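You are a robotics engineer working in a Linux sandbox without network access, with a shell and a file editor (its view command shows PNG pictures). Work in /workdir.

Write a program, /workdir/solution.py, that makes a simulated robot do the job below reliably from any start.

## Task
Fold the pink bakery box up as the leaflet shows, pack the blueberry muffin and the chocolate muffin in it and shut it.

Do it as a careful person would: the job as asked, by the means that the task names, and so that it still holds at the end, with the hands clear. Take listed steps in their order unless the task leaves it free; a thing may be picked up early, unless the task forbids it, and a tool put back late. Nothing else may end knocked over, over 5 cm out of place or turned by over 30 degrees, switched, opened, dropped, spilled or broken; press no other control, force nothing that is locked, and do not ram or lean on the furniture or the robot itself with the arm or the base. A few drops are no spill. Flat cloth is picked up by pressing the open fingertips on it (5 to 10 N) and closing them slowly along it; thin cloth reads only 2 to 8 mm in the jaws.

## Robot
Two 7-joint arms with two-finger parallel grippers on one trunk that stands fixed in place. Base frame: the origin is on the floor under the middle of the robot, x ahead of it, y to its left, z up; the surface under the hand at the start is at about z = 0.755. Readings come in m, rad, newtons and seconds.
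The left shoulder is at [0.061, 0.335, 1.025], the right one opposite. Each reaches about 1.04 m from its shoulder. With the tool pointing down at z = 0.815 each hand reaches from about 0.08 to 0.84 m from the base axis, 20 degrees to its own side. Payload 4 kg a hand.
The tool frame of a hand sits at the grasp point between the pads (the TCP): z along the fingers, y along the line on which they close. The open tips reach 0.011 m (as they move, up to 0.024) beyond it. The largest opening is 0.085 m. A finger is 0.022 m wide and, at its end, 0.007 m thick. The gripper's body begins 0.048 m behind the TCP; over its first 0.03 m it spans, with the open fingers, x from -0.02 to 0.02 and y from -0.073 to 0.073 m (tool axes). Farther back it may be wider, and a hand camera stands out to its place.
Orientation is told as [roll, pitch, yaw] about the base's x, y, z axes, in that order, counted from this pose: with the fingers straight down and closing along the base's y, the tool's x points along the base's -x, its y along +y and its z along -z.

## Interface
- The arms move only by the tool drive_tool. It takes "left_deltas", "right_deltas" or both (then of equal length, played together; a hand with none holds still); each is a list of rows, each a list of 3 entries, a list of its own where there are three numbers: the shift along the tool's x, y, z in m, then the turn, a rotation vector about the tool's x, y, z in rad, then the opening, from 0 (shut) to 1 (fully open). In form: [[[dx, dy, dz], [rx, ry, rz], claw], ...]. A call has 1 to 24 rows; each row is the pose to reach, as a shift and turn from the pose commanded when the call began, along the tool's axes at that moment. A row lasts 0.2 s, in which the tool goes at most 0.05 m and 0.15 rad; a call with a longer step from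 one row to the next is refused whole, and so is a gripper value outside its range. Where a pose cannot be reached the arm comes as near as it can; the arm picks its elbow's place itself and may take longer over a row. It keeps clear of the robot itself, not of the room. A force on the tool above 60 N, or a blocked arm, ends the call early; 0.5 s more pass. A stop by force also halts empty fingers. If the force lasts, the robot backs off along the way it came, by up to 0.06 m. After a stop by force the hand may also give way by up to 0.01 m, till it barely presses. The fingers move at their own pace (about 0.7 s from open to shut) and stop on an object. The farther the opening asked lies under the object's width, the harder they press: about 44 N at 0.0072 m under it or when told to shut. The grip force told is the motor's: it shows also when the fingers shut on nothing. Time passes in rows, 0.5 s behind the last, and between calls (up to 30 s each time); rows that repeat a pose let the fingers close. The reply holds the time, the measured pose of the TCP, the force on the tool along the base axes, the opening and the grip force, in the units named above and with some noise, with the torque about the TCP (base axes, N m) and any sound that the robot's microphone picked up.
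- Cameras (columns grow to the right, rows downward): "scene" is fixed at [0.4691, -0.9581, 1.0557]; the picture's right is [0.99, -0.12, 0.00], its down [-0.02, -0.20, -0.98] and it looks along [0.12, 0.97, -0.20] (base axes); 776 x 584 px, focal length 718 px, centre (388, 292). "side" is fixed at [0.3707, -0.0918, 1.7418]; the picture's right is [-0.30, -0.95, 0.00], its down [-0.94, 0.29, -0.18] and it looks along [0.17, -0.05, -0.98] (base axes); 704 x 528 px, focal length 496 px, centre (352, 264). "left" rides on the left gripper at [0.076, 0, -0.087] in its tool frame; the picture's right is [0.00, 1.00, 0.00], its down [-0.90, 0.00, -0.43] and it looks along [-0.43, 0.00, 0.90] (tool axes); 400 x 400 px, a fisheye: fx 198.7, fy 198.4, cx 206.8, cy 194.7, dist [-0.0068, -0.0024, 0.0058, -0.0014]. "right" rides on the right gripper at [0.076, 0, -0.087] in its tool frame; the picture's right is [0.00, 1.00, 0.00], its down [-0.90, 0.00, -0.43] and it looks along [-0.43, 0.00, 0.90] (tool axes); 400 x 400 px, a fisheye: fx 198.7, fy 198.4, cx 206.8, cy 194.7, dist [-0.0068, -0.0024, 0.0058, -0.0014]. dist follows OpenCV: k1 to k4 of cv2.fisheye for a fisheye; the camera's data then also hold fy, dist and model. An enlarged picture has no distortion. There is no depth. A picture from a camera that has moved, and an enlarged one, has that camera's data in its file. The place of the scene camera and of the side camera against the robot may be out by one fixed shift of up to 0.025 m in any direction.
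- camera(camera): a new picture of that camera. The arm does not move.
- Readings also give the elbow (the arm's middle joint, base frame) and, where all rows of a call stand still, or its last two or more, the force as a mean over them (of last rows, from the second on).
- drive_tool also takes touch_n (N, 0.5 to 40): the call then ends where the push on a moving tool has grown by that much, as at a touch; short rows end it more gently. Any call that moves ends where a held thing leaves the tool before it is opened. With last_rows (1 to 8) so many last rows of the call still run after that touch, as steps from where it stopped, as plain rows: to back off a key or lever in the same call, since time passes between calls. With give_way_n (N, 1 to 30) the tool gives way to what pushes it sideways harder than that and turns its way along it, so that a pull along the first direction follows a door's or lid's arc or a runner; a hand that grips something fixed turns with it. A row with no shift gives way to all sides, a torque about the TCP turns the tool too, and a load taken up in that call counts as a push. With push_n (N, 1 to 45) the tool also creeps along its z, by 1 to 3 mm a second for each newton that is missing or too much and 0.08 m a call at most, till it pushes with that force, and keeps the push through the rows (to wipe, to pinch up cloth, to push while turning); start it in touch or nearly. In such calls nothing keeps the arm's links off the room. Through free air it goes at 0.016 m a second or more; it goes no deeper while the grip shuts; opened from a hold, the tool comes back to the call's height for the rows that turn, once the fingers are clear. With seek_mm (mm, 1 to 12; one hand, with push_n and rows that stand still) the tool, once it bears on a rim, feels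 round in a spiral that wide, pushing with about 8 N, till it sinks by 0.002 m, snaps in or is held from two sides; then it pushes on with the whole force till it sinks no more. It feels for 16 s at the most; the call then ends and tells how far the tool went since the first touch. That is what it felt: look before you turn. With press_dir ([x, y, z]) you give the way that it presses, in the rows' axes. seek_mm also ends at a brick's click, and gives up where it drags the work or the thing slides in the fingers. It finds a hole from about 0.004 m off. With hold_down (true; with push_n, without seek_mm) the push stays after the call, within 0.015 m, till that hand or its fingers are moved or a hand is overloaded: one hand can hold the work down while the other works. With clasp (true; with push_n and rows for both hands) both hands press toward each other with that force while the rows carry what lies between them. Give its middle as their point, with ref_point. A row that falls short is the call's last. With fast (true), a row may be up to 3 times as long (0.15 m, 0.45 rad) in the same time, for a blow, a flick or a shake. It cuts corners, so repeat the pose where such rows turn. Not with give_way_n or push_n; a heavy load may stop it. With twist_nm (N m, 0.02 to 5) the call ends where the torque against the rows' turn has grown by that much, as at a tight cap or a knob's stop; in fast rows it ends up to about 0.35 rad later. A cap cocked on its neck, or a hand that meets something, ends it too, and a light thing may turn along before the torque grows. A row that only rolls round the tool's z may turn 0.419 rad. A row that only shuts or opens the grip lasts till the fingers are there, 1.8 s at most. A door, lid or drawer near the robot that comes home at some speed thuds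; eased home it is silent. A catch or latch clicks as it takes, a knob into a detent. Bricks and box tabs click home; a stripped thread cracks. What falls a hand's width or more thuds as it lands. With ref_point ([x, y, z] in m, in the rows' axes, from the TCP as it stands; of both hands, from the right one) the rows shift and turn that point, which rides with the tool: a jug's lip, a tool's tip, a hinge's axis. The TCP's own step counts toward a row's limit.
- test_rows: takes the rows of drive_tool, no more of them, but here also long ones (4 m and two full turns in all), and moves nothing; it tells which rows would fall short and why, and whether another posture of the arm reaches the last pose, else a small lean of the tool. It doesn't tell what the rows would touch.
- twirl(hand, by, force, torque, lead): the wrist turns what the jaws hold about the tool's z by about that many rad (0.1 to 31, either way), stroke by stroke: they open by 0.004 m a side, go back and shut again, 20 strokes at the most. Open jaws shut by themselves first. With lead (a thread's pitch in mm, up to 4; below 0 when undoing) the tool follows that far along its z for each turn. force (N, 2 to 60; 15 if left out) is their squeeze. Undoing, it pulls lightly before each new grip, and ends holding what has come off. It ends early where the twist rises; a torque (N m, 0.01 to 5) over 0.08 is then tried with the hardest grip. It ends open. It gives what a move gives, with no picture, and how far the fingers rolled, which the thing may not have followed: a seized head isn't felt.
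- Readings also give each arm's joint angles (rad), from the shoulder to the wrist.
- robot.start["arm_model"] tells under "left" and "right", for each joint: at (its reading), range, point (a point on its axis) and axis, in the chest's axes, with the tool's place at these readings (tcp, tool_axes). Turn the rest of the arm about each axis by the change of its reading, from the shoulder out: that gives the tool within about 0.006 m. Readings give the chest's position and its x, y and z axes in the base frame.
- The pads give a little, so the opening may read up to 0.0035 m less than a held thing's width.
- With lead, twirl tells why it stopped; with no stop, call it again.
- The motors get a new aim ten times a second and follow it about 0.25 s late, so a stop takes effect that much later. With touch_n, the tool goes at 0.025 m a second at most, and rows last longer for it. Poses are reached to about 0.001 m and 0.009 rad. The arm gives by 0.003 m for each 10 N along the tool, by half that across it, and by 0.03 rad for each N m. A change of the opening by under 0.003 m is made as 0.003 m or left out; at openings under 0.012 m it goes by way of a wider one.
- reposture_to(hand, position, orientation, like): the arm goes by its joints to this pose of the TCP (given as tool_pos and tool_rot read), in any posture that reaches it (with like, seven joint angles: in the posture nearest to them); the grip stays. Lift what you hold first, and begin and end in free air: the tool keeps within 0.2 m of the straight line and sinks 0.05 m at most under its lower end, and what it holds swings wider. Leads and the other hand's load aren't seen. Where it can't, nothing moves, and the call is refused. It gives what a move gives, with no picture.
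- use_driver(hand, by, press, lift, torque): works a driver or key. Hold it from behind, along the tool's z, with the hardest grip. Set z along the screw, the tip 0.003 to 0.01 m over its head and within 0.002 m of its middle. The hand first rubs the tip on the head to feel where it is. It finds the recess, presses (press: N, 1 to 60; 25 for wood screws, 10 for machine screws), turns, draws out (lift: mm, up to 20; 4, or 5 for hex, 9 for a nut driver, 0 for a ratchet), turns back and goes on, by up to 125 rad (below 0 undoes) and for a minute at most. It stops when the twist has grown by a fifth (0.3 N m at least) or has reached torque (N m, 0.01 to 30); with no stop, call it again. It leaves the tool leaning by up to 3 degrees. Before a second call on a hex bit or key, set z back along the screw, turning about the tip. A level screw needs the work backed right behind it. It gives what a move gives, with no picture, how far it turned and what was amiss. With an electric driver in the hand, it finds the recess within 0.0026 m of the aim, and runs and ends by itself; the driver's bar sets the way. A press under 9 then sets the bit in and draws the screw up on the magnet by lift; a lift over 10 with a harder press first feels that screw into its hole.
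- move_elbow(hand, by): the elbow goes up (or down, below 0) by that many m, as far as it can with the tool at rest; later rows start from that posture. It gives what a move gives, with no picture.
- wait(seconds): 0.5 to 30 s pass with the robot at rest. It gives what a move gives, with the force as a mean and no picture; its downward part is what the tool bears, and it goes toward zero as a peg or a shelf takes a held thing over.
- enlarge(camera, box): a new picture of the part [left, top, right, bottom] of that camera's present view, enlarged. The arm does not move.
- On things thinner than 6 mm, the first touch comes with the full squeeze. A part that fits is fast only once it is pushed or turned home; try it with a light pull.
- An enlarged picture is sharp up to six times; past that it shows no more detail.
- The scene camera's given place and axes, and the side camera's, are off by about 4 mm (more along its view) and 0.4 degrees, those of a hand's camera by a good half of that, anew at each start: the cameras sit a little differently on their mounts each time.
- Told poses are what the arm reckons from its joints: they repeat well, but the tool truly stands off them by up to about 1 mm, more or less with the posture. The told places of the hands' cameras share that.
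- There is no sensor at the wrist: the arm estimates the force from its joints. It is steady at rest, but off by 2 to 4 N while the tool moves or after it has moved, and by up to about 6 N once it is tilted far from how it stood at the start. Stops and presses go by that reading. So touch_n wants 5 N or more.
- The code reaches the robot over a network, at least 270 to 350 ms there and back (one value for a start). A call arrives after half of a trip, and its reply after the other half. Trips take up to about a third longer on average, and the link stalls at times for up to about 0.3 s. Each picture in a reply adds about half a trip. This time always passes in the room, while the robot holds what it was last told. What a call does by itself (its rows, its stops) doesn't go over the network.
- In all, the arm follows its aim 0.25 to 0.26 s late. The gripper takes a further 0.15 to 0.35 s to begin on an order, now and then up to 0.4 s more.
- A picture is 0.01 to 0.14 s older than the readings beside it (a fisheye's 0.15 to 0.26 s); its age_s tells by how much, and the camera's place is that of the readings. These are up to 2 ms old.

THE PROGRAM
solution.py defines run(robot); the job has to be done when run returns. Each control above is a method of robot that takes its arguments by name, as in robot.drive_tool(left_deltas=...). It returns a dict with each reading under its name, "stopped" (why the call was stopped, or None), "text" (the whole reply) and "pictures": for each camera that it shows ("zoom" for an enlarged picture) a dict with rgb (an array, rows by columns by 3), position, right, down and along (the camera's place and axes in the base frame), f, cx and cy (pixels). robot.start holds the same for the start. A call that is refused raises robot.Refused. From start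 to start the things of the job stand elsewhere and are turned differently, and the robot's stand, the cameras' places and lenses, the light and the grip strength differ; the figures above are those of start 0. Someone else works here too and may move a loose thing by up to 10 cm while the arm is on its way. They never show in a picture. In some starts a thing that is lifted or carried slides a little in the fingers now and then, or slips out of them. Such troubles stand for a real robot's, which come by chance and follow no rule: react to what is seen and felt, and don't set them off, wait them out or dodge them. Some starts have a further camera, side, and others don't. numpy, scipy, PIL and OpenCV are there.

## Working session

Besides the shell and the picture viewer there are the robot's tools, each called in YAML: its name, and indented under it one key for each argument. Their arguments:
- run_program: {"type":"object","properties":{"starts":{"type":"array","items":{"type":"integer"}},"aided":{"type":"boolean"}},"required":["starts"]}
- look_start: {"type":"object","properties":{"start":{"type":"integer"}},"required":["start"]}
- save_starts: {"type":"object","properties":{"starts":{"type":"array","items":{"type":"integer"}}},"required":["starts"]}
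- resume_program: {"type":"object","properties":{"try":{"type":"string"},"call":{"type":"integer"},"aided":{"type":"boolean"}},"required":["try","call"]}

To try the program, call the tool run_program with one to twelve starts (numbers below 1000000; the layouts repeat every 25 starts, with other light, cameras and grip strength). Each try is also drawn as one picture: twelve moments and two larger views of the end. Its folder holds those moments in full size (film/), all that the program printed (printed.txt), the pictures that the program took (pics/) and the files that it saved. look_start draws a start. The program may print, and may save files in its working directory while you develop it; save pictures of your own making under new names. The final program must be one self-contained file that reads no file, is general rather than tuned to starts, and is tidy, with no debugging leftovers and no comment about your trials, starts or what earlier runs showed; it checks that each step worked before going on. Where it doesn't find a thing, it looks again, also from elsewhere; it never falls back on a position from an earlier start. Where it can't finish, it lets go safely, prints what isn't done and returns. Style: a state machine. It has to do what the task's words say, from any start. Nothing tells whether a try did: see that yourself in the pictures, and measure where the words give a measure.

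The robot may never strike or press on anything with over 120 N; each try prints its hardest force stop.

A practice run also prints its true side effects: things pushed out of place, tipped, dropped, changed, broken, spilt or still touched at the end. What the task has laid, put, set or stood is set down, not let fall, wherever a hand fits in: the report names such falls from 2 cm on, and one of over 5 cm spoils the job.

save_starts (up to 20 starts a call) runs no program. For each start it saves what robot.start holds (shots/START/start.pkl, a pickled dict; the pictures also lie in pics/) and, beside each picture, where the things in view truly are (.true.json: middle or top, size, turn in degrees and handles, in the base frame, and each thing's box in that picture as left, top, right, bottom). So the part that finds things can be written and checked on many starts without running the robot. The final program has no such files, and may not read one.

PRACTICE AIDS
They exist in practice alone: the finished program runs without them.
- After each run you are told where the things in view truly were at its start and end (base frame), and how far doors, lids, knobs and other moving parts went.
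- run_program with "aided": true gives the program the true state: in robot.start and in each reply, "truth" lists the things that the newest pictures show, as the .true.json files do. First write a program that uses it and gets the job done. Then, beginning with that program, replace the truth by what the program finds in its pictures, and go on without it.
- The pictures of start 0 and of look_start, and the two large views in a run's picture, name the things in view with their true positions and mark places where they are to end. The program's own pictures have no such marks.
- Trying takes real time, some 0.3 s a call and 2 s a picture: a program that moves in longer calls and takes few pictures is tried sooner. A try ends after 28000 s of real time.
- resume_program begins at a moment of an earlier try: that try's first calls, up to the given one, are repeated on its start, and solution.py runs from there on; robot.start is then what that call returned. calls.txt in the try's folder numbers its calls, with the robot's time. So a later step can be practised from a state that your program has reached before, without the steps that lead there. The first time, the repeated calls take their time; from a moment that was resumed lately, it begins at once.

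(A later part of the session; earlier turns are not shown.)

View /workdir/pics/ends_066.png

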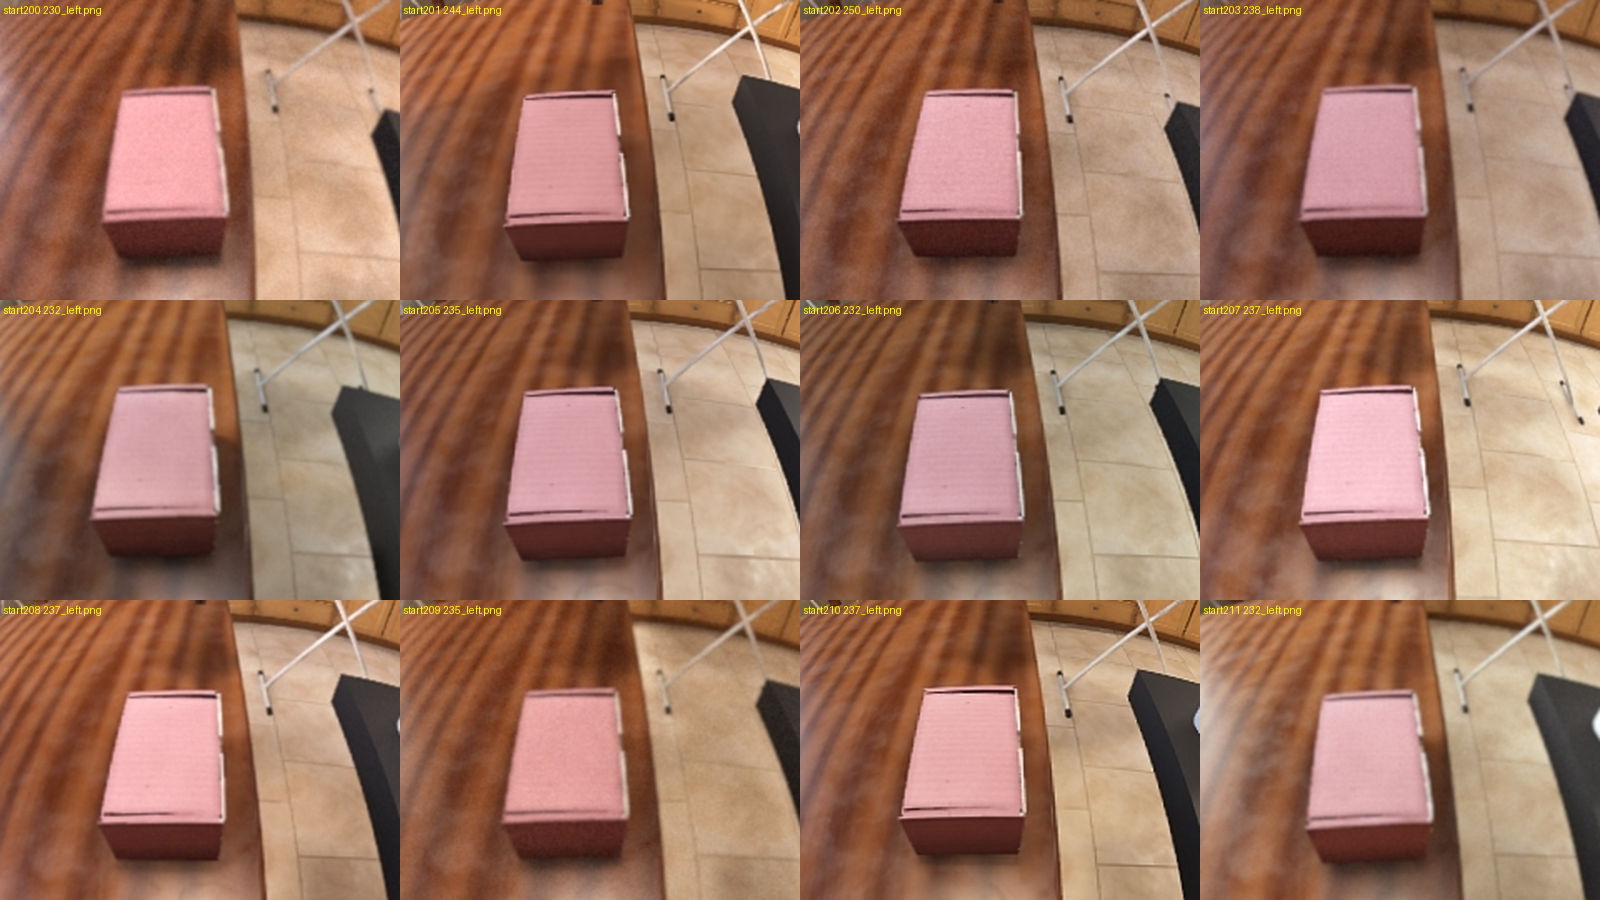

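View /workdir/pics/packed_066.png

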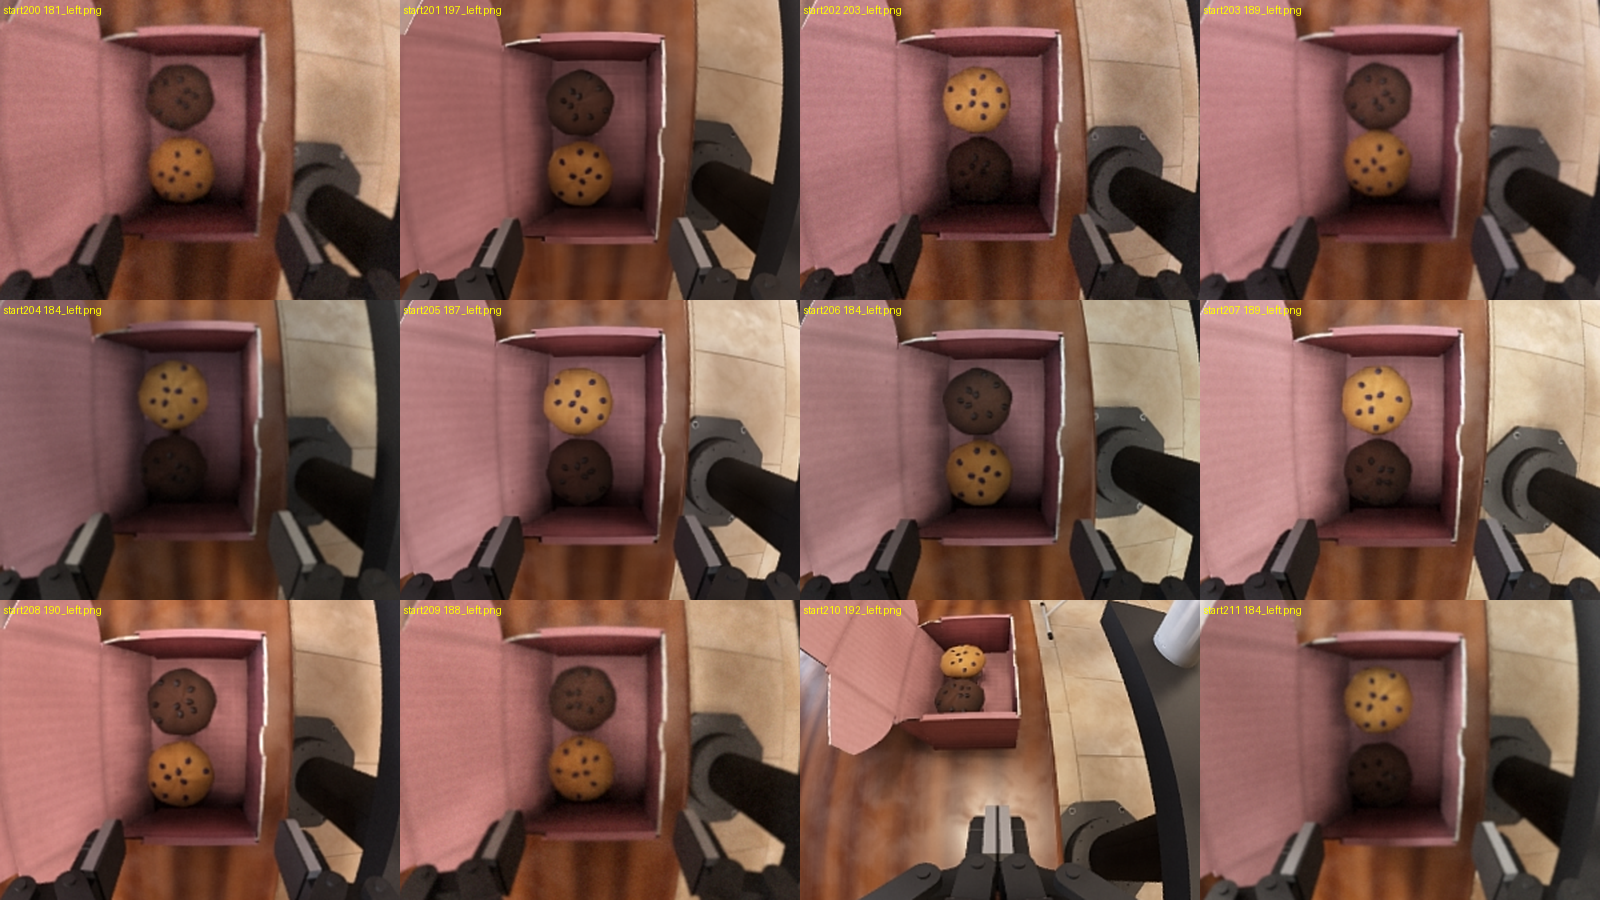

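run_program:
  starts: [212,213,214,215,216,217,218,219,220,221,222,223]
  aided: false

```text
start 212: the program ran to its end; ended at 556 s after 199 calls; force stops 0; side effects: none; picture: runs/067_start212/film.png
truly, at the start (base frame, m): pink bakery box middle [0.498, -0.123, 0.756], turned -74.0 degrees; blueberry muffin middle [0.558, 0.152, 0.787], turned -133.0 degrees; pink bakery box inside top [0.502, -0.122, 0.757], turned -74.0 degrees; chocolate muffin middle [0.485, 0.22, 0.787], turned -93.0 degrees; muffin board middle [0.521, 0.186, 0.761], turned 47.0 degrees; pink bakery box left inner wall middle [0.451, 0.043, 0.756], turned to -0.0 degrees (shut 90.0, open 0.0); pink bakery box left wall top middle [0.46, 0.012, 0.756], turned to -0.0 degrees (shut 90.0, open 0.0); pink bakery box left back ear middle [0.543, -0.015, 0.756], turned to 0.0 degrees (shut 90.0, open 0.0); pink bakery box left lid wing middle [0.615, 0.004, 0.756], turned to 0.0 degrees (shut 90.0, open 0.0); pink bakery box left outer wall middle [0.469, -0.02, 0.756], turned to -0.0 degrees (shut 90.0, open 0.0); pink bakery box front wall middle [0.427, -0.144, 0.756], turned to 0.0 degrees (shut 90.0, open 0.0); pink bakery box right front ear middle [0.453, -0.232, 0.756], turned to -0.0 degrees (shut 90.0, open 0.0); pink bakery box left front ear middle [0.403, -0.055, 0.756], turned to -0.0 degrees (shut 90.0, open 0.0); pink bakery box right outer wall middle [0.527, -0.226, 0.756], turned to -0.0 degrees (shut 90.0, open 0.0); pink bakery box right wall top middle [0.536, -0.258, 0.756], turned to -0.0 degrees (shut 90.0, open 0.0); pink bakery box right inner wall middle [0.545, -0.29, 0.756], turned to -0.0 degrees (shut 90.0, open 0.0)
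truly, at the end (base frame, m): pink bakery box middle [0.413, -0.186, 0.756], turned -89.0 degrees; blueberry muffin middle [0.428, -0.213, 0.777], turned 158.0 degrees; pink bakery box inside top [0.417, -0.186, 0.757], turned -89.0 degrees; chocolate muffin middle [0.428, -0.155, 0.777], turned -167.0 degrees; pink bakery box left wall top middle [0.412, -0.113, 0.818], turned to 88.1 degrees (shut 90.0, open 0.0); pink bakery box right wall top middle [0.414, -0.26, 0.818], turned to 90.1 degrees (shut 90.0, open 0.0); pink bakery box left outer wall middle [0.412, -0.11, 0.787], turned to 89.6 degrees (shut 90.0, open 0.0); pink bakery box right outer wall middle [0.414, -0.262, 0.787], turned to 89.6 degrees (shut 90.0, open 0.0); pink bakery box left front ear middle [0.386, -0.113, 0.785], turned to 89.3 degrees (shut 90.0, open 0.0); pink bakery box left inner wall middle [0.412, -0.115, 0.788], turned to 91.3 degrees (shut 90.0, open 0.0); pink bakery box left lid wing middle [0.413, -0.121, 0.793], turned to 96.1 degrees (shut 90.0, open 0.0); pink bakery box right inner wall middle [0.414, -0.257, 0.788], turned to 89.3 degrees (shut 90.0, open 0.0); pink bakery box right lid wing middle [0.415, -0.251, 0.793], turned to 96.2 degrees (shut 90.0, open 0.0); pink bakery box left back ear middle [0.436, -0.112, 0.785], turned to 89.4 degrees (shut 90.0, open 0.0); pink bakery box right back ear middle [0.438, -0.26, 0.785], turned to 89.4 degrees (shut 90.0, open 0.0); muffin board middle [0.521, 0.186, 0.761], turned 47.0 degrees
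truly, parts that move: pink bakery box left inner wall turns from 90 (shut) to 0 (open) degrees: -0 at the start, -0 to 107 on the way, 91.3 at the end; pink bakery box left wall top turns from 90 (shut) to 0 (open) degrees: -0 at the start, -0 to 88.7 on the way, 88.1 at the end; pink bakery box left back ear turns from 90 (shut) to 0 (open) degrees: 0 at the start, -19.5 to 155.5 on the way, 89.4 at the end; pink bakery box left lid wing turns from 90 (shut) to 0 (open) degrees: 0 at the start, 0 to 162.8 on the way, 96.1 at the end; pink bakery box left outer wall turns from 90 (shut) to 0 (open) degrees: -0 at the start, -0 to 90.4 on the way, 89.6 at the end; pink bakery box front wall turns from 90 (shut) to 0 (open) degrees: 0 at the start, 0 to 152.6 on the way, 89.2 at the end; pink bakery box right front ear turns from 90 (shut) to 0 (open) degrees: -0 at the start, -38 to 154.7 on the way, 89.3 at the end; pink bakery box left front ear turns from 90 (shut) to 0 (open) degrees: -0 at the start, -38 to 152.3 on the way, 89.3 at the end
done

start 213: the program ran to its end; ended at 582 s after 211 calls; force stops 0; side effects: none; picture: runs/067_start213/film.png
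truly, at the start (base frame, m): pink bakery box middle [0.45, -0.239, 0.756], turned -110.0 degrees; blueberry muffin middle [0.485, 0.03, 0.787], turned 105.0 degrees; pink bakery box inside top [0.453, -0.24, 0.757], turned -110.0 degrees; chocolate muffin middle [0.581, 0.055, 0.787], turned 145.0 degrees; pink bakery box right lid wing middle [0.557, -0.375, 0.756], turned to 0.0 degrees (shut 90.0, open 0.0); pink bakery box right back ear middle [0.485, -0.35, 0.756], turned to 0.0 degrees (shut 90.0, open 0.0); pink bakery box lid middle [0.588, -0.291, 0.756], turned to -0.0 degrees (shut 90.0, open 0.0); pink bakery box back wall middle [0.52, -0.265, 0.756], turned to -0.0 degrees (shut 90.0, open 0.0); pink bakery box tuck flap middle [0.654, -0.315, 0.756], turned to -0.0 degrees (shut 90.0, open 0.0); pink bakery box right outer wall middle [0.412, -0.339, 0.756], turned to -0.0 degrees (shut 90.0, open 0.0); pink bakery box right wall top middle [0.401, -0.37, 0.756], turned to -0.0 degrees (shut 90.0, open 0.0); pink bakery box right inner wall middle [0.389, -0.401, 0.756], turned to -0.0 degrees (shut 90.0, open 0.0); pink bakery box left lid wing middle [0.62, -0.206, 0.756], turned to 0.0 degrees (shut 90.0, open 0.0); pink bakery box left back ear middle [0.55, -0.178, 0.756], turned to 0.0 degrees (shut 90.0, open 0.0); pink bakery box right front ear middle [0.35, -0.3, 0.756], turned to -0.0 degrees (shut 90.0, open 0.0); pink bakery box front wall middle [0.38, -0.213, 0.756], turned to 0.0 degrees (shut 90.0, open 0.0)
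truly, at the end (base frame, m): pink bakery box middle [0.415, -0.287, 0.756], turned -88.0 degrees; blueberry muffin middle [0.43, -0.316, 0.777], turned 50.0 degrees; pink bakery box inside top [0.419, -0.287, 0.757], turned -88.0 degrees; chocolate muffin middle [0.429, -0.259, 0.777], turned 85.0 degrees; pink bakery box right wall top middle [0.417, -0.36, 0.818], turned to 90.3 degrees (shut 90.0, open 0.0); pink bakery box left wall top middle [0.412, -0.213, 0.818], turned to 87.0 degrees (shut 90.0, open 0.0); pink bakery box right outer wall middle [0.417, -0.363, 0.787], turned to 89.6 degrees (shut 90.0, open 0.0); pink bakery box right front ear middle [0.392, -0.361, 0.785], turned to 89.3 degrees (shut 90.0, open 0.0); pink bakery box left outer wall middle [0.412, -0.211, 0.787], turned to 89.6 degrees (shut 90.0, open 0.0); pink bakery box left front ear middle [0.387, -0.214, 0.785], turned to 89.3 degrees (shut 90.0, open 0.0); pink bakery box right inner wall middle [0.417, -0.358, 0.788], turned to 89.0 degrees (shut 90.0, open 0.0); pink bakery box left inner wall middle [0.412, -0.216, 0.788], turned to 92.3 degrees (shut 90.0, open 0.0); pink bakery box right lid wing middle [0.418, -0.35, 0.794], turned to 99.2 degrees (shut 90.0, open 0.0); pink bakery box left lid wing middle [0.414, -0.222, 0.793], turned to 96.5 degrees (shut 90.0, open 0.0); pink bakery box left back ear middle [0.436, -0.212, 0.785], turned to 89.4 degrees (shut 90.0, open 0.0); pink bakery box right back ear middle [0.441, -0.359, 0.785], turned to 89.4 degrees (shut 90.0, open 0.0)
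truly, parts that move: pink bakery box right lid wing turns from 90 (shut) to 0 (open) degrees: 0 at the start, -1.1 to 168.2 on the way, 99.2 at the end; pink bakery box right back ear turns from 90 (shut) to 0 (open) degrees: 0 at the start, -18.4 to 155.4 on the way, 89.4 at the end; pink bakery box lid turns from 90 (shut) to 0 (open) degrees: -0 at the start, -0.7 to 91.5 on the way, 91.5 at the end; pink bakery box back wall turns from 90 (shut) to 0 (open) degrees: -0 at the start, -0 to 146.1 on the way, 91.2 at the end; pink bakery box tuck flap turns from 90 (shut) to 0 (open) degrees: -0 at the start, -0 to 113.7 on the way, 88.1 at the end; pink bakery box right outer wall turns from 90 (shut) to 0 (open) degrees: -0 at the start, -0 to 90.4 on the way, 89.6 at the end; pink bakery box right wall top turns from 90 (shut) to 0 (open) degrees: -0 at the start, -0 to 94 on the way, 90.3 at the end; pink bakery box right inner wall turns from 90 (shut) to 0 (open) degrees: -0 at the start, -0 to 107 on the way, 89 at the end
done

start 214: the program ran to its end; ended at 570 s after 206 calls; force stops 0; side effects: none; picture: runs/067_start214/film.png
truly, at the start (base frame, m): pink bakery box middle [0.462, -0.096, 0.756], turned -115.0 degrees; blueberry muffin middle [0.572, 0.134, 0.788], turned 176.0 degrees; pink bakery box inside top [0.466, -0.097, 0.757], turned -115.0 degrees; chocolate muffin middle [0.579, 0.234, 0.787], turned -144.0 degrees; muffin board middle [0.576, 0.184, 0.762], turned -4.0 degrees; pink bakery box back wall middle [0.53, -0.127, 0.756], turned to -0.0 degrees (shut 90.0, open 0.0); pink bakery box right back ear middle [0.489, -0.21, 0.756], turned to 0.0 degrees (shut 90.0, open 0.0); pink bakery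 box lid middle [0.596, -0.158, 0.756], turned to -0.0 degrees (shut 90.0, open 0.0); pink bakery box right lid wing middle [0.558, -0.24, 0.756], turned to -0.0 degrees (shut 90.0, open 0.0); pink bakery box right outer wall middle [0.417, -0.193, 0.756], turned to 0.0 degrees (shut 90.0, open 0.0); pink bakery box left back ear middle [0.567, -0.043, 0.756], turned to 0.0 degrees (shut 90.0, open 0.0); pink bakery box left lid wing middle [0.634, -0.076, 0.756], turned to 0.0 degrees (shut 90.0, open 0.0); pink bakery box right wall top middle [0.403, -0.223, 0.756], turned to -0.0 degrees (shut 90.0, open 0.0); pink bakery box tuck flap middle [0.66, -0.187, 0.756], turned to 0.0 degrees (shut 90.0, open 0.0); pink bakery box left inner wall middle [0.535, 0.061, 0.756], turned to -0.1 degrees (shut 90.0, open 0.0); pink bakery box left outer wall middle [0.507, 0.001, 0.756], turned to 0.1 degrees (shut 90.0, open 0.0)
truly, at the end (base frame, m): pink bakery box middle [0.419, -0.195, 0.756], turned -90.0 degrees; blueberry muffin middle [0.435, -0.223, 0.777], turned 107.0 degrees; pink bakery box inside top [0.423, -0.195, 0.757], turned -90.0 degrees; chocolate muffin middle [0.435, -0.165, 0.777], turned 136.0 degrees; pink bakery box left wall top middle [0.419, -0.122, 0.818], turned to 86.9 degrees (shut 90.0, open 0.0); pink bakery box right wall top middle [0.419, -0.269, 0.818], turned to 89.7 degrees (shut 90.0, open 0.0); pink bakery box left outer wall middle [0.419, -0.119, 0.787], turned to 89.6 degrees (shut 90.0, open 0.0); pink bakery box right outer wall middle [0.419, -0.271, 0.787], turned to 89.6 degrees (shut 90.0, open 0.0); pink bakery box left front ear middle [0.394, -0.122, 0.785], turned to 89.3 degrees (shut 90.0, open 0.0); pink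 bakery box right front ear middle [0.394, -0.269, 0.785], turned to 89.3 degrees (shut 90.0, open 0.0); pink bakery box left inner wall middle [0.419, -0.124, 0.788], turned to 92.4 degrees (shut 90.0, open 0.0); pink bakery box left lid wing middle [0.42, -0.13, 0.793], turned to 96.0 degrees (shut 90.0, open 0.0); pink bakery box right inner wall middle [0.419, -0.266, 0.788], turned to 89.7 degrees (shut 90.0, open 0.0); pink bakery box right lid wing middle [0.42, -0.26, 0.793], turned to 96.4 degrees (shut 90.0, open 0.0); pink bakery box left back ear middle [0.443, -0.122, 0.785], turned to 89.4 degrees (shut 90.0, open 0.0); pink bakery box right back ear middle [0.444, -0.269, 0.785], turned to 89.4 degrees (shut 90.0, open 0.0)
truly, parts that move: pink bakery box back wall turns from 90 (shut) to 0 (open) degrees: -0 at the start, -0 to 145.7 on the way, 91.2 at the end; pink bakery box right back ear turns from 90 (shut) to 0 (open) degrees: 0 at the start, -17.4 to 153.8 on the way, 89.4 at the end; pink bakery box lid turns from 90 (shut) to 0 (open) degrees: -0 at the start, -3.2 to 91.5 on the way, 91.5 at the end; pink bakery box right lid wing turns from 90 (shut) to 0 (open) degrees: -0 at the start, -0.4 to 163.5 on the way, 96.4 at the end; pink bakery box right outer wall turns from 90 (shut) to 0 (open) degrees: 0 at the start, 0 to 90.4 on the way, 89.6 at the end; pink bakery box left back ear turns from 90 (shut) to 0 (open) degrees: 0 at the start, -17.4 to 155.1 on the way, 89.4 at the end; pink bakery box left lid wing turns from 90 (shut) to 0 (open) degrees: 0 at the start, 0 to 163.1 on the way, 96 at the end; pink bakery box right wall top turns from 90 (shut) to 0 (open) degrees: -0 at the start, -0 to 102.2 on the way, 89.7 at the end
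done

start 215: the program ran to its end; ended at 540 s after 200 calls; force stops 0; side effects: none; picture: runs/067_start215/film.png
truly, at the start (base frame, m): pink bakery box middle [0.523, -0.042, 0.756], turned -109.0 degrees; blueberry muffin middle [0.573, 0.266, 0.787], turned 62.0 degrees; pink bakery box inside top [0.527, -0.043, 0.757], turned -109.0 degrees; chocolate muffin middle [0.661, 0.219, 0.787], turned 102.0 degrees; pink bakery box right wall top middle [0.479, -0.175, 0.756], turned to -0.0 degrees (shut 90.0, open 0.0); pink bakery box right inner wall middle [0.468, -0.206, 0.756], turned to -0.0 degrees (shut 90.0, open 0.0); pink bakery box right front ear middle [0.425, -0.106, 0.756], turned to -0.0 degrees (shut 90.0, open 0.0); pink bakery box right outer wall middle [0.489, -0.143, 0.756], turned to -0.0 degrees (shut 90.0, open 0.0); pink bakery box right back ear middle [0.563, -0.152, 0.756], turned to 0.0 degrees (shut 90.0, open 0.0); pink bakery box front wall middle [0.453, -0.018, 0.756], turned to 0.0 degrees (shut 90.0, open 0.0); muffin board middle [0.617, 0.242, 0.761], turned -118.0 degrees; pink bakery box back wall middle [0.594, -0.066, 0.756], turned to -0.0 degrees (shut 90.0, open 0.0); pink bakery box right lid wing middle [0.635, -0.174, 0.756], turned to 0.0 degrees (shut 90.0, open 0.0); pink bakery box left inner wall middle [0.579, 0.122, 0.756], turned to -0.0 degrees (shut 90.0, open 0.0); pink bakery box left front ear middle [0.484, 0.069, 0.756], turned to -0.0 degrees (shut 90.0, open 0.0); pink bakery box lid middle [0.664, -0.089, 0.756], turned to -0.0 degrees (shut 90.0, open 0.0)
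truly, at the end (base frame, m): pink bakery box middle [0.464, -0.189, 0.756], turned -87.0 degrees; blueberry muffin middle [0.477, -0.161, 0.777], turned -14.0 degrees; chocolate muffin middle [0.481, -0.216, 0.777], turned 25.0 degrees; pink bakery box left wall top middle [0.46, -0.116, 0.818], turned to 88.9 degrees (shut 90.0, open 0.0); pink bakery box right wall top middle [0.469, -0.263, 0.818], turned to 88.9 degrees (shut 90.0, open 0.0); pink bakery box left outer wall middle [0.46, -0.114, 0.787], turned to 89.6 degrees (shut 90.0, open 0.0); pink bakery box left front ear middle [0.435, -0.117, 0.785], turned to 89.3 degrees (shut 90.0, open 0.0); pink bakery box left inner wall middle [0.46, -0.119, 0.788], turned to 90.5 degrees (shut 90.0, open 0.0); pink bakery box right front ear middle [0.443, -0.264, 0.785], turned to 89.3 degrees (shut 90.0, open 0.0); pink bakery box left lid wing middle [0.461, -0.124, 0.793], turned to 96.3 degrees (shut 90.0, open 0.0); pink bakery box right outer wall middle [0.469, -0.265, 0.787], turned to 89.6 degrees (shut 90.0, open 0.0); pink bakery box left back ear middle [0.484, -0.114, 0.785], turned to 89.4 degrees (shut 90.0, open 0.0); pink bakery box right inner wall middle [0.468, -0.26, 0.788], turned to 90.4 degrees (shut 90.0, open 0.0); pink bakery box right lid wing middle [0.469, -0.254, 0.793], turned to 96.3 degrees (shut 90.0, open 0.0); pink bakery box right back ear middle [0.493, -0.261, 0.785], turned to 89.4 degrees (shut 90.0, open 0.0); pink bakery box lid middle [0.464, -0.189, 0.816], turned to 91.5 degrees (shut 90.0, open 0.0)
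truly, parts that move: pink bakery box right wall top turns from 90 (shut) to 0 (open) degrees: -0 at the start, -0 to 88.9 on the way, 88.9 at the end; pink bakery box right inner wall turns from 90 (shut) to 0 (open) degrees: -0 at the start, -0 to 107.7 on the way, 90.4 at the end; pink bakery box right front ear turns from 90 (shut) to 0 (open) degrees: -0 at the start, -35.6 to 153.8 on the way, 89.3 at the end; pink bakery box right outer wall turns from 90 (shut) to 0 (open) degrees: -0 at the start, -0 to 90.4 on the way, 89.6 at the end; pink bakery box right back ear turns from 90 (shut) to 0 (open) degrees: 0 at the start, -13.9 to 154.3 on the way, 89.4 at the end; pink bakery box front wall turns from 90 (shut) to 0 (open) degrees: 0 at the start, 0 to 152.1 on the way, 89.2 at the end; pink bakery box back wall turns from 90 (shut) to 0 (open) degrees: -0 at the start, -0 to 144.8 on the way, 90.7 at the end; pink bakery box right lid wing turns from 90 (shut) to 0 (open) degrees: 0 at the start, -0.8 to 163.2 on the way, 96.3 at the end
done

start 216: the program ran to its end; ended at 553 s after 200 calls; force stops 0; side effects: none; picture: runs/067_start216/film.png
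truly, at the start (base frame, m): pink bakery box middle [0.501, -0.112, 0.756], turned -78.0 degrees; blueberry muffin middle [0.53, 0.237, 0.787], turned -38.0 degrees; pink bakery box inside top [0.505, -0.111, 0.757], turned -78.0 degrees; chocolate muffin middle [0.468, 0.158, 0.788], turned 2.0 degrees; pink bakery box right outer wall middle [0.523, -0.216, 0.756], turned to -0.0 degrees (shut 90.0, open 0.0); muffin board middle [0.499, 0.197, 0.762], turned 142.0 degrees; pink bakery box right wall top middle [0.53, -0.249, 0.756], turned to 0.0 degrees (shut 90.0, open 0.0); pink bakery box right front ear middle [0.449, -0.217, 0.756], turned to -0.0 degrees (shut 90.0, open 0.0); pink bakery box right inner wall middle [0.537, -0.281, 0.756], turned to 0.0 degrees (shut 90.0, open 0.0); pink bakery box right back ear middle [0.591, -0.187, 0.756], turned to 0.0 degrees (shut 90.0, open 0.0); pink bakery box front wall middle [0.429, -0.127, 0.756], turned to -0.0 degrees (shut 90.0, open 0.0); pink bakery box back wall middle [0.574, -0.096, 0.756], turned to 0.0 degrees (shut 90.0, open 0.0); pink bakery box right lid wing middle [0.664, -0.169, 0.756], turned to 0.0 degrees (shut 90.0, open 0.0); pink bakery box left inner wall middle [0.465, 0.057, 0.756], turned to -0.1 degrees (shut 90.0, open 0.0); pink bakery box lid middle [0.646, -0.081, 0.756], turned to 0.0 degrees (shut 90.0, open 0.0); pink bakery box left front ear middle [0.411, -0.037, 0.756], turned to -0.0 degrees (shut 90.0, open 0.0)
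truly, at the end (base frame, m): pink bakery box middle [0.414, -0.19, 0.756], turned -87.0 degrees; blueberry muffin middle [0.428, -0.16, 0.777], turned -112.0 degrees; pink bakery box inside top [0.418, -0.19, 0.757], turned -87.0 degrees; chocolate muffin middle [0.431, -0.219, 0.777], turned -62.0 degrees; pink bakery box right wall top middle [0.418, -0.264, 0.818], turned to 90.6 degrees (shut 90.0, open 0.0); pink bakery box left wall top middle [0.411, -0.116, 0.818], turned to 86.4 degrees (shut 90.0, open 0.0); pink bakery box right outer wall middle [0.418, -0.266, 0.787], turned to 89.6 degrees (shut 90.0, open 0.0); pink bakery box left outer wall middle [0.411, -0.114, 0.787], turned to 89.6 degrees (shut 90.0, open 0.0); pink bakery box right front ear middle [0.393, -0.265, 0.785], turned to 89.3 degrees (shut 90.0, open 0.0); pink bakery box left front ear middle [0.386, -0.118, 0.785], turned to 89.3 degrees (shut 90.0, open 0.0); pink bakery box left inner wall middle [0.411, -0.119, 0.788], turned to 92.9 degrees (shut 90.0, open 0.0); pink bakery box right inner wall middle [0.418, -0.261, 0.788], turned to 88.7 degrees (shut 90.0, open 0.0); pink bakery box left lid wing middle [0.412, -0.125, 0.793], turned to 96.3 degrees (shut 90.0, open 0.0); pink bakery box right lid wing middle [0.418, -0.254, 0.794], turned to 99.7 degrees (shut 90.0, open 0.0); pink bakery box left back ear middle [0.435, -0.115, 0.785], turned to 89.4 degrees (shut 90.0, open 0.0); pink bakery box right back ear middle [0.442, -0.262, 0.785], turned to 89.4 degrees (shut 90.0, open 0.0)
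truly, parts that move: pink bakery box right outer wall turns from 90 (shut) to 0 (open) degrees: -0 at the start, -0 to 90.4 on the way, 89.6 at the end; pink bakery box right wall top turns from 90 (shut) to 0 (open) degrees: 0 at the start, 0 to 91 on the way, 90.6 at the end; pink bakery box right front ear turns from 90 (shut) to 0 (open) degrees: -0 at the start, -36.1 to 153.2 on the way, 89.3 at the end; pink bakery box right inner wall turns from 90 (shut) to 0 (open) degrees: 0 at the start, 0 to 107.1 on the way, 88.7 at the end; pink bakery box right back ear turns from 90 (shut) to 0 (open) degrees: 0 at the start, -19.6 to 154.2 on the way, 89.4 at the end; pink bakery box front wall turns from 90 (shut) to 0 (open) degrees: -0 at the start, -0 to 152.2 on the way, 89.3 at the end; pink bakery box back wall turns from 90 (shut) to 0 (open) degrees: 0 at the start, 0 to 146.5 on the way, 91.1 at the end; pink bakery box right lid wing turns from 90 (shut) to 0 (open) degrees: 0 at the start, -0.1 to 169.2 on the way, 99.7 at the end
done

start 217: the program ran to its end; ended at 529 s after 200 calls; force stops 0; side effects: none; picture: runs/067_start217/film.png
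truly, at the start (base frame, m): pink bakery box middle [0.471, -0.234, 0.756], turned -110.0 degrees; blueberry muffin middle [0.577, 0.081, 0.787], turned -175.0 degrees; pink bakery box inside top [0.475, -0.236, 0.757], turned -110.0 degrees; chocolate muffin middle [0.568, 0.181, 0.787], turned -135.0 degrees; muffin board middle [0.572, 0.131, 0.761], turned 5.0 degrees; pink bakery box left inner wall middle [0.53, -0.072, 0.756], turned to -0.0 degrees (shut 90.0, open 0.0); pink bakery box left wall top middle [0.519, -0.102, 0.756], turned to -0.0 degrees (shut 90.0, open 0.0); pink bakery box back wall middle [0.541, -0.26, 0.756], turned to -0.0 degrees (shut 90.0, open 0.0); pink bakery box right outer wall middle [0.435, -0.335, 0.756], turned to -0.0 degrees (shut 90.0, open 0.0); pink bakery box right back ear middle [0.508, -0.346, 0.756], turned to 0.0 degrees (shut 90.0, open 0.0); pink bakery box front wall middle [0.401, -0.209, 0.756], turned to 0.0 degrees (shut 90.0, open 0.0); pink bakery box left outer wall middle [0.508, -0.134, 0.756], turned to -0.0 degrees (shut 90.0, open 0.0); pink bakery box right front ear middle [0.371, -0.296, 0.756], turned to -0.0 degrees (shut 90.0, open 0.0); pink bakery box right wall top middle [0.423, -0.366, 0.756], turned to -0.0 degrees (shut 90.0, open 0.0); pink bakery box left front ear middle [0.434, -0.123, 0.756], turned to -0.0 degrees (shut 90.0, open 0.0); pink bakery box left back ear middle [0.571, -0.172, 0.756], turned to 0.0 degrees (shut 90.0, open 0.0)
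truly, at the end (base frame, m): pink bakery box middle [0.415, -0.248, 0.756], turned -89.0 degrees; blueberry muffin middle [0.43, -0.277, 0.777], turned 123.0 degrees; pink bakery box inside top [0.419, -0.248, 0.757], turned -89.0 degrees; chocolate muffin middle [0.429, -0.218, 0.777], turned 154.0 degrees; pink bakery box right wall top middle [0.416, -0.322, 0.818], turned to 88.3 degrees (shut 90.0, open 0.0); pink bakery box left wall top middle [0.414, -0.175, 0.818], turned to 86.8 degrees (shut 90.0, open 0.0); pink bakery box right outer wall middle [0.416, -0.324, 0.787], turned to 89.6 degrees (shut 90.0, open 0.0); pink bakery box left outer wall middle [0.414, -0.172, 0.787], turned to 89.6 degrees (shut 90.0, open 0.0); pink bakery box right front ear middle [0.391, -0.322, 0.785], turned to 89.4 degrees (shut 90.0, open 0.0); pink bakery box left front ear middle [0.388, -0.175, 0.785], turned to 89.4 degrees (shut 90.0, open 0.0); pink bakery box right inner wall middle [0.416, -0.319, 0.788], turned to 91.0 degrees (shut 90.0, open 0.0); pink bakery box left inner wall middle [0.414, -0.177, 0.788], turned to 92.5 degrees (shut 90.0, open 0.0); pink bakery box left lid wing middle [0.415, -0.183, 0.793], turned to 95.6 degrees (shut 90.0, open 0.0); pink bakery box right lid wing middle [0.417, -0.312, 0.794], turned to 99.8 degrees (shut 90.0, open 0.0); pink bakery box right back ear middle [0.44, -0.322, 0.785], turned to 89.4 degrees (shut 90.0, open 0.0); pink bakery box left back ear middle [0.438, -0.174, 0.785], turned to 89.4 degrees (shut 90.0, open 0.0)
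truly, parts that move: pink bakery box left inner wall turns from 90 (shut) to 0 (open) degrees: -0 at the start, -0 to 106.8 on the way, 92.5 at the end; pink bakery box left wall top turns from 90 (shut) to 0 (open) degrees: -0 at the start, -0 to 87.7 on the way, 86.8 at the end; pink bakery box back wall turns from 90 (shut) to 0 (open) degrees: -0 at the start, -0 to 145.6 on the way, 91.1 at the end; pink bakery box right outer wall turns from 90 (shut) to 0 (open) degrees: -0 at the start, -0 to 90.4 on the way, 89.6 at the end; pink bakery box right back ear turns from 90 (shut) to 0 (open) degrees: 0 at the start, -16.9 to 153.5 on the way, 89.4 at the end; pink bakery box front wall turns from 90 (shut) to 0 (open) degrees: 0 at the start, 0 to 151.2 on the way, 89.2 at the end; pink bakery box left outer wall turns from 90 (shut) to 0 (open) degrees: -0 at the start, -0 to 90.4 on the way, 89.6 at the end; pink bakery box right front ear turns from 90 (shut) to 0 (open) degrees: -0 at the start, -31.3 to 155.6 on the way, 89.4 at the end
done

start 218: the program ran to its end; ended at 626 s after 231 calls; force stops 0; side effects: none; picture: runs/067_start218/film.png
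truly, at the start (base frame, m): pink bakery box middle [0.45, -0.042, 0.756], turned -90.0 degrees; blueberry muffin middle [0.548, 0.237, 0.788], turned -67.0 degrees; pink bakery box inside top [0.454, -0.042, 0.757], turned -90.0 degrees; chocolate muffin middle [0.456, 0.199, 0.788], turned -27.0 degrees; pink bakery box right back ear middle [0.523, -0.134, 0.756], turned to 0.0 degrees (shut 90.0, open 0.0); pink bakery box right lid wing middle [0.599, -0.132, 0.756], turned to 0.0 degrees (shut 90.0, open 0.0); pink bakery box back wall middle [0.525, -0.042, 0.756], turned to -0.0 degrees (shut 90.0, open 0.0); pink bakery box right outer wall middle [0.451, -0.149, 0.756], turned to 0.0 degrees (shut 90.0, open 0.0); pink bakery box right wall top middle [0.451, -0.183, 0.756], turned to -0.0 degrees (shut 90.0, open 0.0); pink bakery box lid middle [0.598, -0.042, 0.756], turned to 0.0 degrees (shut 90.0, open 0.0); pink bakery box right inner wall middle [0.451, -0.215, 0.756], turned to -0.0 degrees (shut 90.0, open 0.0); muffin board middle [0.502, 0.218, 0.762], turned 113.0 degrees; pink bakery box right front ear middle [0.378, -0.135, 0.756], turned to 0.0 degrees (shut 90.0, open 0.0); pink bakery box tuck flap middle [0.668, -0.041, 0.756], turned to 0.0 degrees (shut 90.0, open 0.0); pink bakery box front wall middle [0.376, -0.043, 0.756], turned to 0.0 degrees (shut 90.0, open 0.0); pink bakery box left back ear middle [0.522, 0.05, 0.756], turned to 0.0 degrees (shut 90.0, open 0.0)
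truly, at the end (base frame, m): pink bakery box middle [0.411, -0.189, 0.756], turned -87.0 degrees; blueberry muffin middle [0.425, -0.158, 0.777], turned -144.0 degrees; pink bakery box inside top [0.415, -0.189, 0.757], turned -87.0 degrees; chocolate muffin middle [0.427, -0.216, 0.777], turned -97.0 degrees; pink bakery box right wall top middle [0.414, -0.262, 0.818], turned to 88.2 degrees (shut 90.0, open 0.0); pink bakery box left wall top middle [0.408, -0.115, 0.818], turned to 86.6 degrees (shut 90.0, open 0.0); pink bakery box right front ear middle [0.389, -0.263, 0.785], turned to 89.3 degrees (shut 90.0, open 0.0); pink bakery box left outer wall middle [0.408, -0.113, 0.787], turned to 89.6 degrees (shut 90.0, open 0.0); pink bakery box right outer wall middle [0.414, -0.265, 0.787], turned to 89.6 degrees (shut 90.0, open 0.0); pink bakery box left front ear middle [0.383, -0.116, 0.785], turned to 89.3 degrees (shut 90.0, open 0.0); pink bakery box left inner wall middle [0.408, -0.118, 0.788], turned to 92.7 degrees (shut 90.0, open 0.0); pink bakery box right inner wall middle [0.414, -0.26, 0.788], turned to 91.1 degrees (shut 90.0, open 0.0); pink bakery box left lid wing middle [0.409, -0.123, 0.793], turned to 95.1 degrees (shut 90.0, open 0.0); pink bakery box right lid wing middle [0.415, -0.253, 0.794], turned to 98.8 degrees (shut 90.0, open 0.0); pink bakery box left back ear middle [0.432, -0.114, 0.785], turned to 89.4 degrees (shut 90.0, open 0.0); pink bakery box right back ear middle [0.439, -0.261, 0.785], turned to 89.4 degrees (shut 90.0, open 0.0)
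truly, parts that move: pink bakery box right back ear turns from 90 (shut) to 0 (open) degrees: 0 at the start, -18.4 to 155.8 on the way, 89.4 at the end; pink bakery box right lid wing turns from 90 (shut) to 0 (open) degrees: 0 at the start, -0.3 to 167.9 on the way, 98.8 at the end; pink bakery box back wall turns from 90 (shut) to 0 (open) degrees: -0 at the start, -0 to 146.1 on the way, 91.1 at the end; pink bakery box right outer wall turns from 90 (shut) to 0 (open) degrees: 0 at the start, 0 to 90.4 on the way, 89.6 at the end; pink bakery box right wall top turns from 90 (shut) to 0 (open) degrees: -0 at the start, -0 to 88.2 on the way, 88.2 at the end; pink bakery box lid turns from 90 (shut) to 0 (open) degrees: 0 at the start, -0.1 to 91.5 on the way, 91.5 at the end; pink bakery box right inner wall turns from 90 (shut) to 0 (open) degrees: -0 at the start, -0 to 109.1 on the way, 91.1 at the end; pink bakery box right front ear turns from 90 (shut) to 0 (open) degrees: 0 at the start, -37.9 to 153 on the way, 89.3 at the end
done

start 219: the program ran to its end; ended at 547 s after 196 calls; force stops 0; side effects: none; picture: runs/067_start219/film.png
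truly, at the start (base frame, m): pink bakery box middle [0.474, -0.151, 0.756], turned -80.0 degrees; blueberry muffin middle [0.53, 0.133, 0.787], turned 84.0 degrees; pink bakery box inside top [0.478, -0.15, 0.757], turned -80.0 degrees; chocolate muffin middle [0.629, 0.122, 0.787], turned 124.0 degrees; pink bakery box right outer wall middle [0.493, -0.256, 0.756], turned to -0.0 degrees (shut 90.0, open 0.0); pink bakery box right wall top middle [0.499, -0.289, 0.756], turned to -0.0 degrees (shut 90.0, open 0.0); pink bakery box right front ear middle [0.419, -0.254, 0.756], turned to -0.0 degrees (shut 90.0, open 0.0); pink bakery box right inner wall middle [0.505, -0.321, 0.756], turned to -0.0 degrees (shut 90.0, open 0.0); pink bakery box right back ear middle [0.562, -0.229, 0.756], turned to 0.0 degrees (shut 90.0, open 0.0); muffin board middle [0.579, 0.128, 0.761], turned -96.0 degrees; pink bakery box front wall middle [0.401, -0.164, 0.756], turned to -0.0 degrees (shut 90.0, open 0.0); pink bakery box back wall middle [0.548, -0.138, 0.756], turned to -0.0 degrees (shut 90.0, open 0.0); pink bakery box right lid wing middle [0.636, -0.214, 0.756], turned to 0.0 degrees (shut 90.0, open 0.0); pink bakery box lid middle [0.62, -0.125, 0.756], turned to -0.0 degrees (shut 90.0, open 0.0); pink bakery box left inner wall middle [0.444, 0.02, 0.756], turned to -0.0 degrees (shut 90.0, open 0.0); pink bakery box left front ear middle [0.387, -0.073, 0.756], turned to -0.0 degrees (shut 90.0, open 0.0)
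truly, at the end (base frame, m): pink bakery box middle [0.465, -0.21, 0.756], turned -88.0 degrees; blueberry muffin middle [0.482, -0.238, 0.777], turned 17.0 degrees; pink bakery box inside top [0.469, -0.21, 0.757], turned -88.0 degrees; chocolate muffin middle [0.479, -0.18, 0.777], turned 55.0 degrees; pink bakery box left wall top middle [0.463, -0.137, 0.818], turned to 87.6 degrees (shut 90.0, open 0.0); pink bakery box right wall top middle [0.467, -0.284, 0.818], turned to 89.3 degrees (shut 90.0, open 0.0); pink bakery box left outer wall middle [0.463, -0.134, 0.787], turned to 89.6 degrees (shut 90.0, open 0.0); pink bakery box right outer wall middle [0.467, -0.286, 0.787], turned to 89.6 degrees (shut 90.0, open 0.0); pink bakery box right front ear middle [0.442, -0.285, 0.785], turned to 89.4 degrees (shut 90.0, open 0.0); pink bakery box left front ear middle [0.438, -0.137, 0.785], turned to 89.3 degrees (shut 90.0, open 0.0); pink bakery box left lid wing middle [0.464, -0.144, 0.793], turned to 93.8 degrees (shut 90.0, open 0.0); pink bakery box left inner wall middle [0.463, -0.139, 0.788], turned to 91.7 degrees (shut 90.0, open 0.0); pink bakery box right inner wall middle [0.467, -0.281, 0.788], turned to 90.0 degrees (shut 90.0, open 0.0); pink bakery box right lid wing middle [0.468, -0.274, 0.794], turned to 99.2 degrees (shut 90.0, open 0.0); pink bakery box left back ear middle [0.487, -0.136, 0.785], turned to 89.4 degrees (shut 90.0, open 0.0); pink bakery box right back ear middle [0.491, -0.283, 0.785], turned to 89.4 degrees (shut 90.0, open 0.0)
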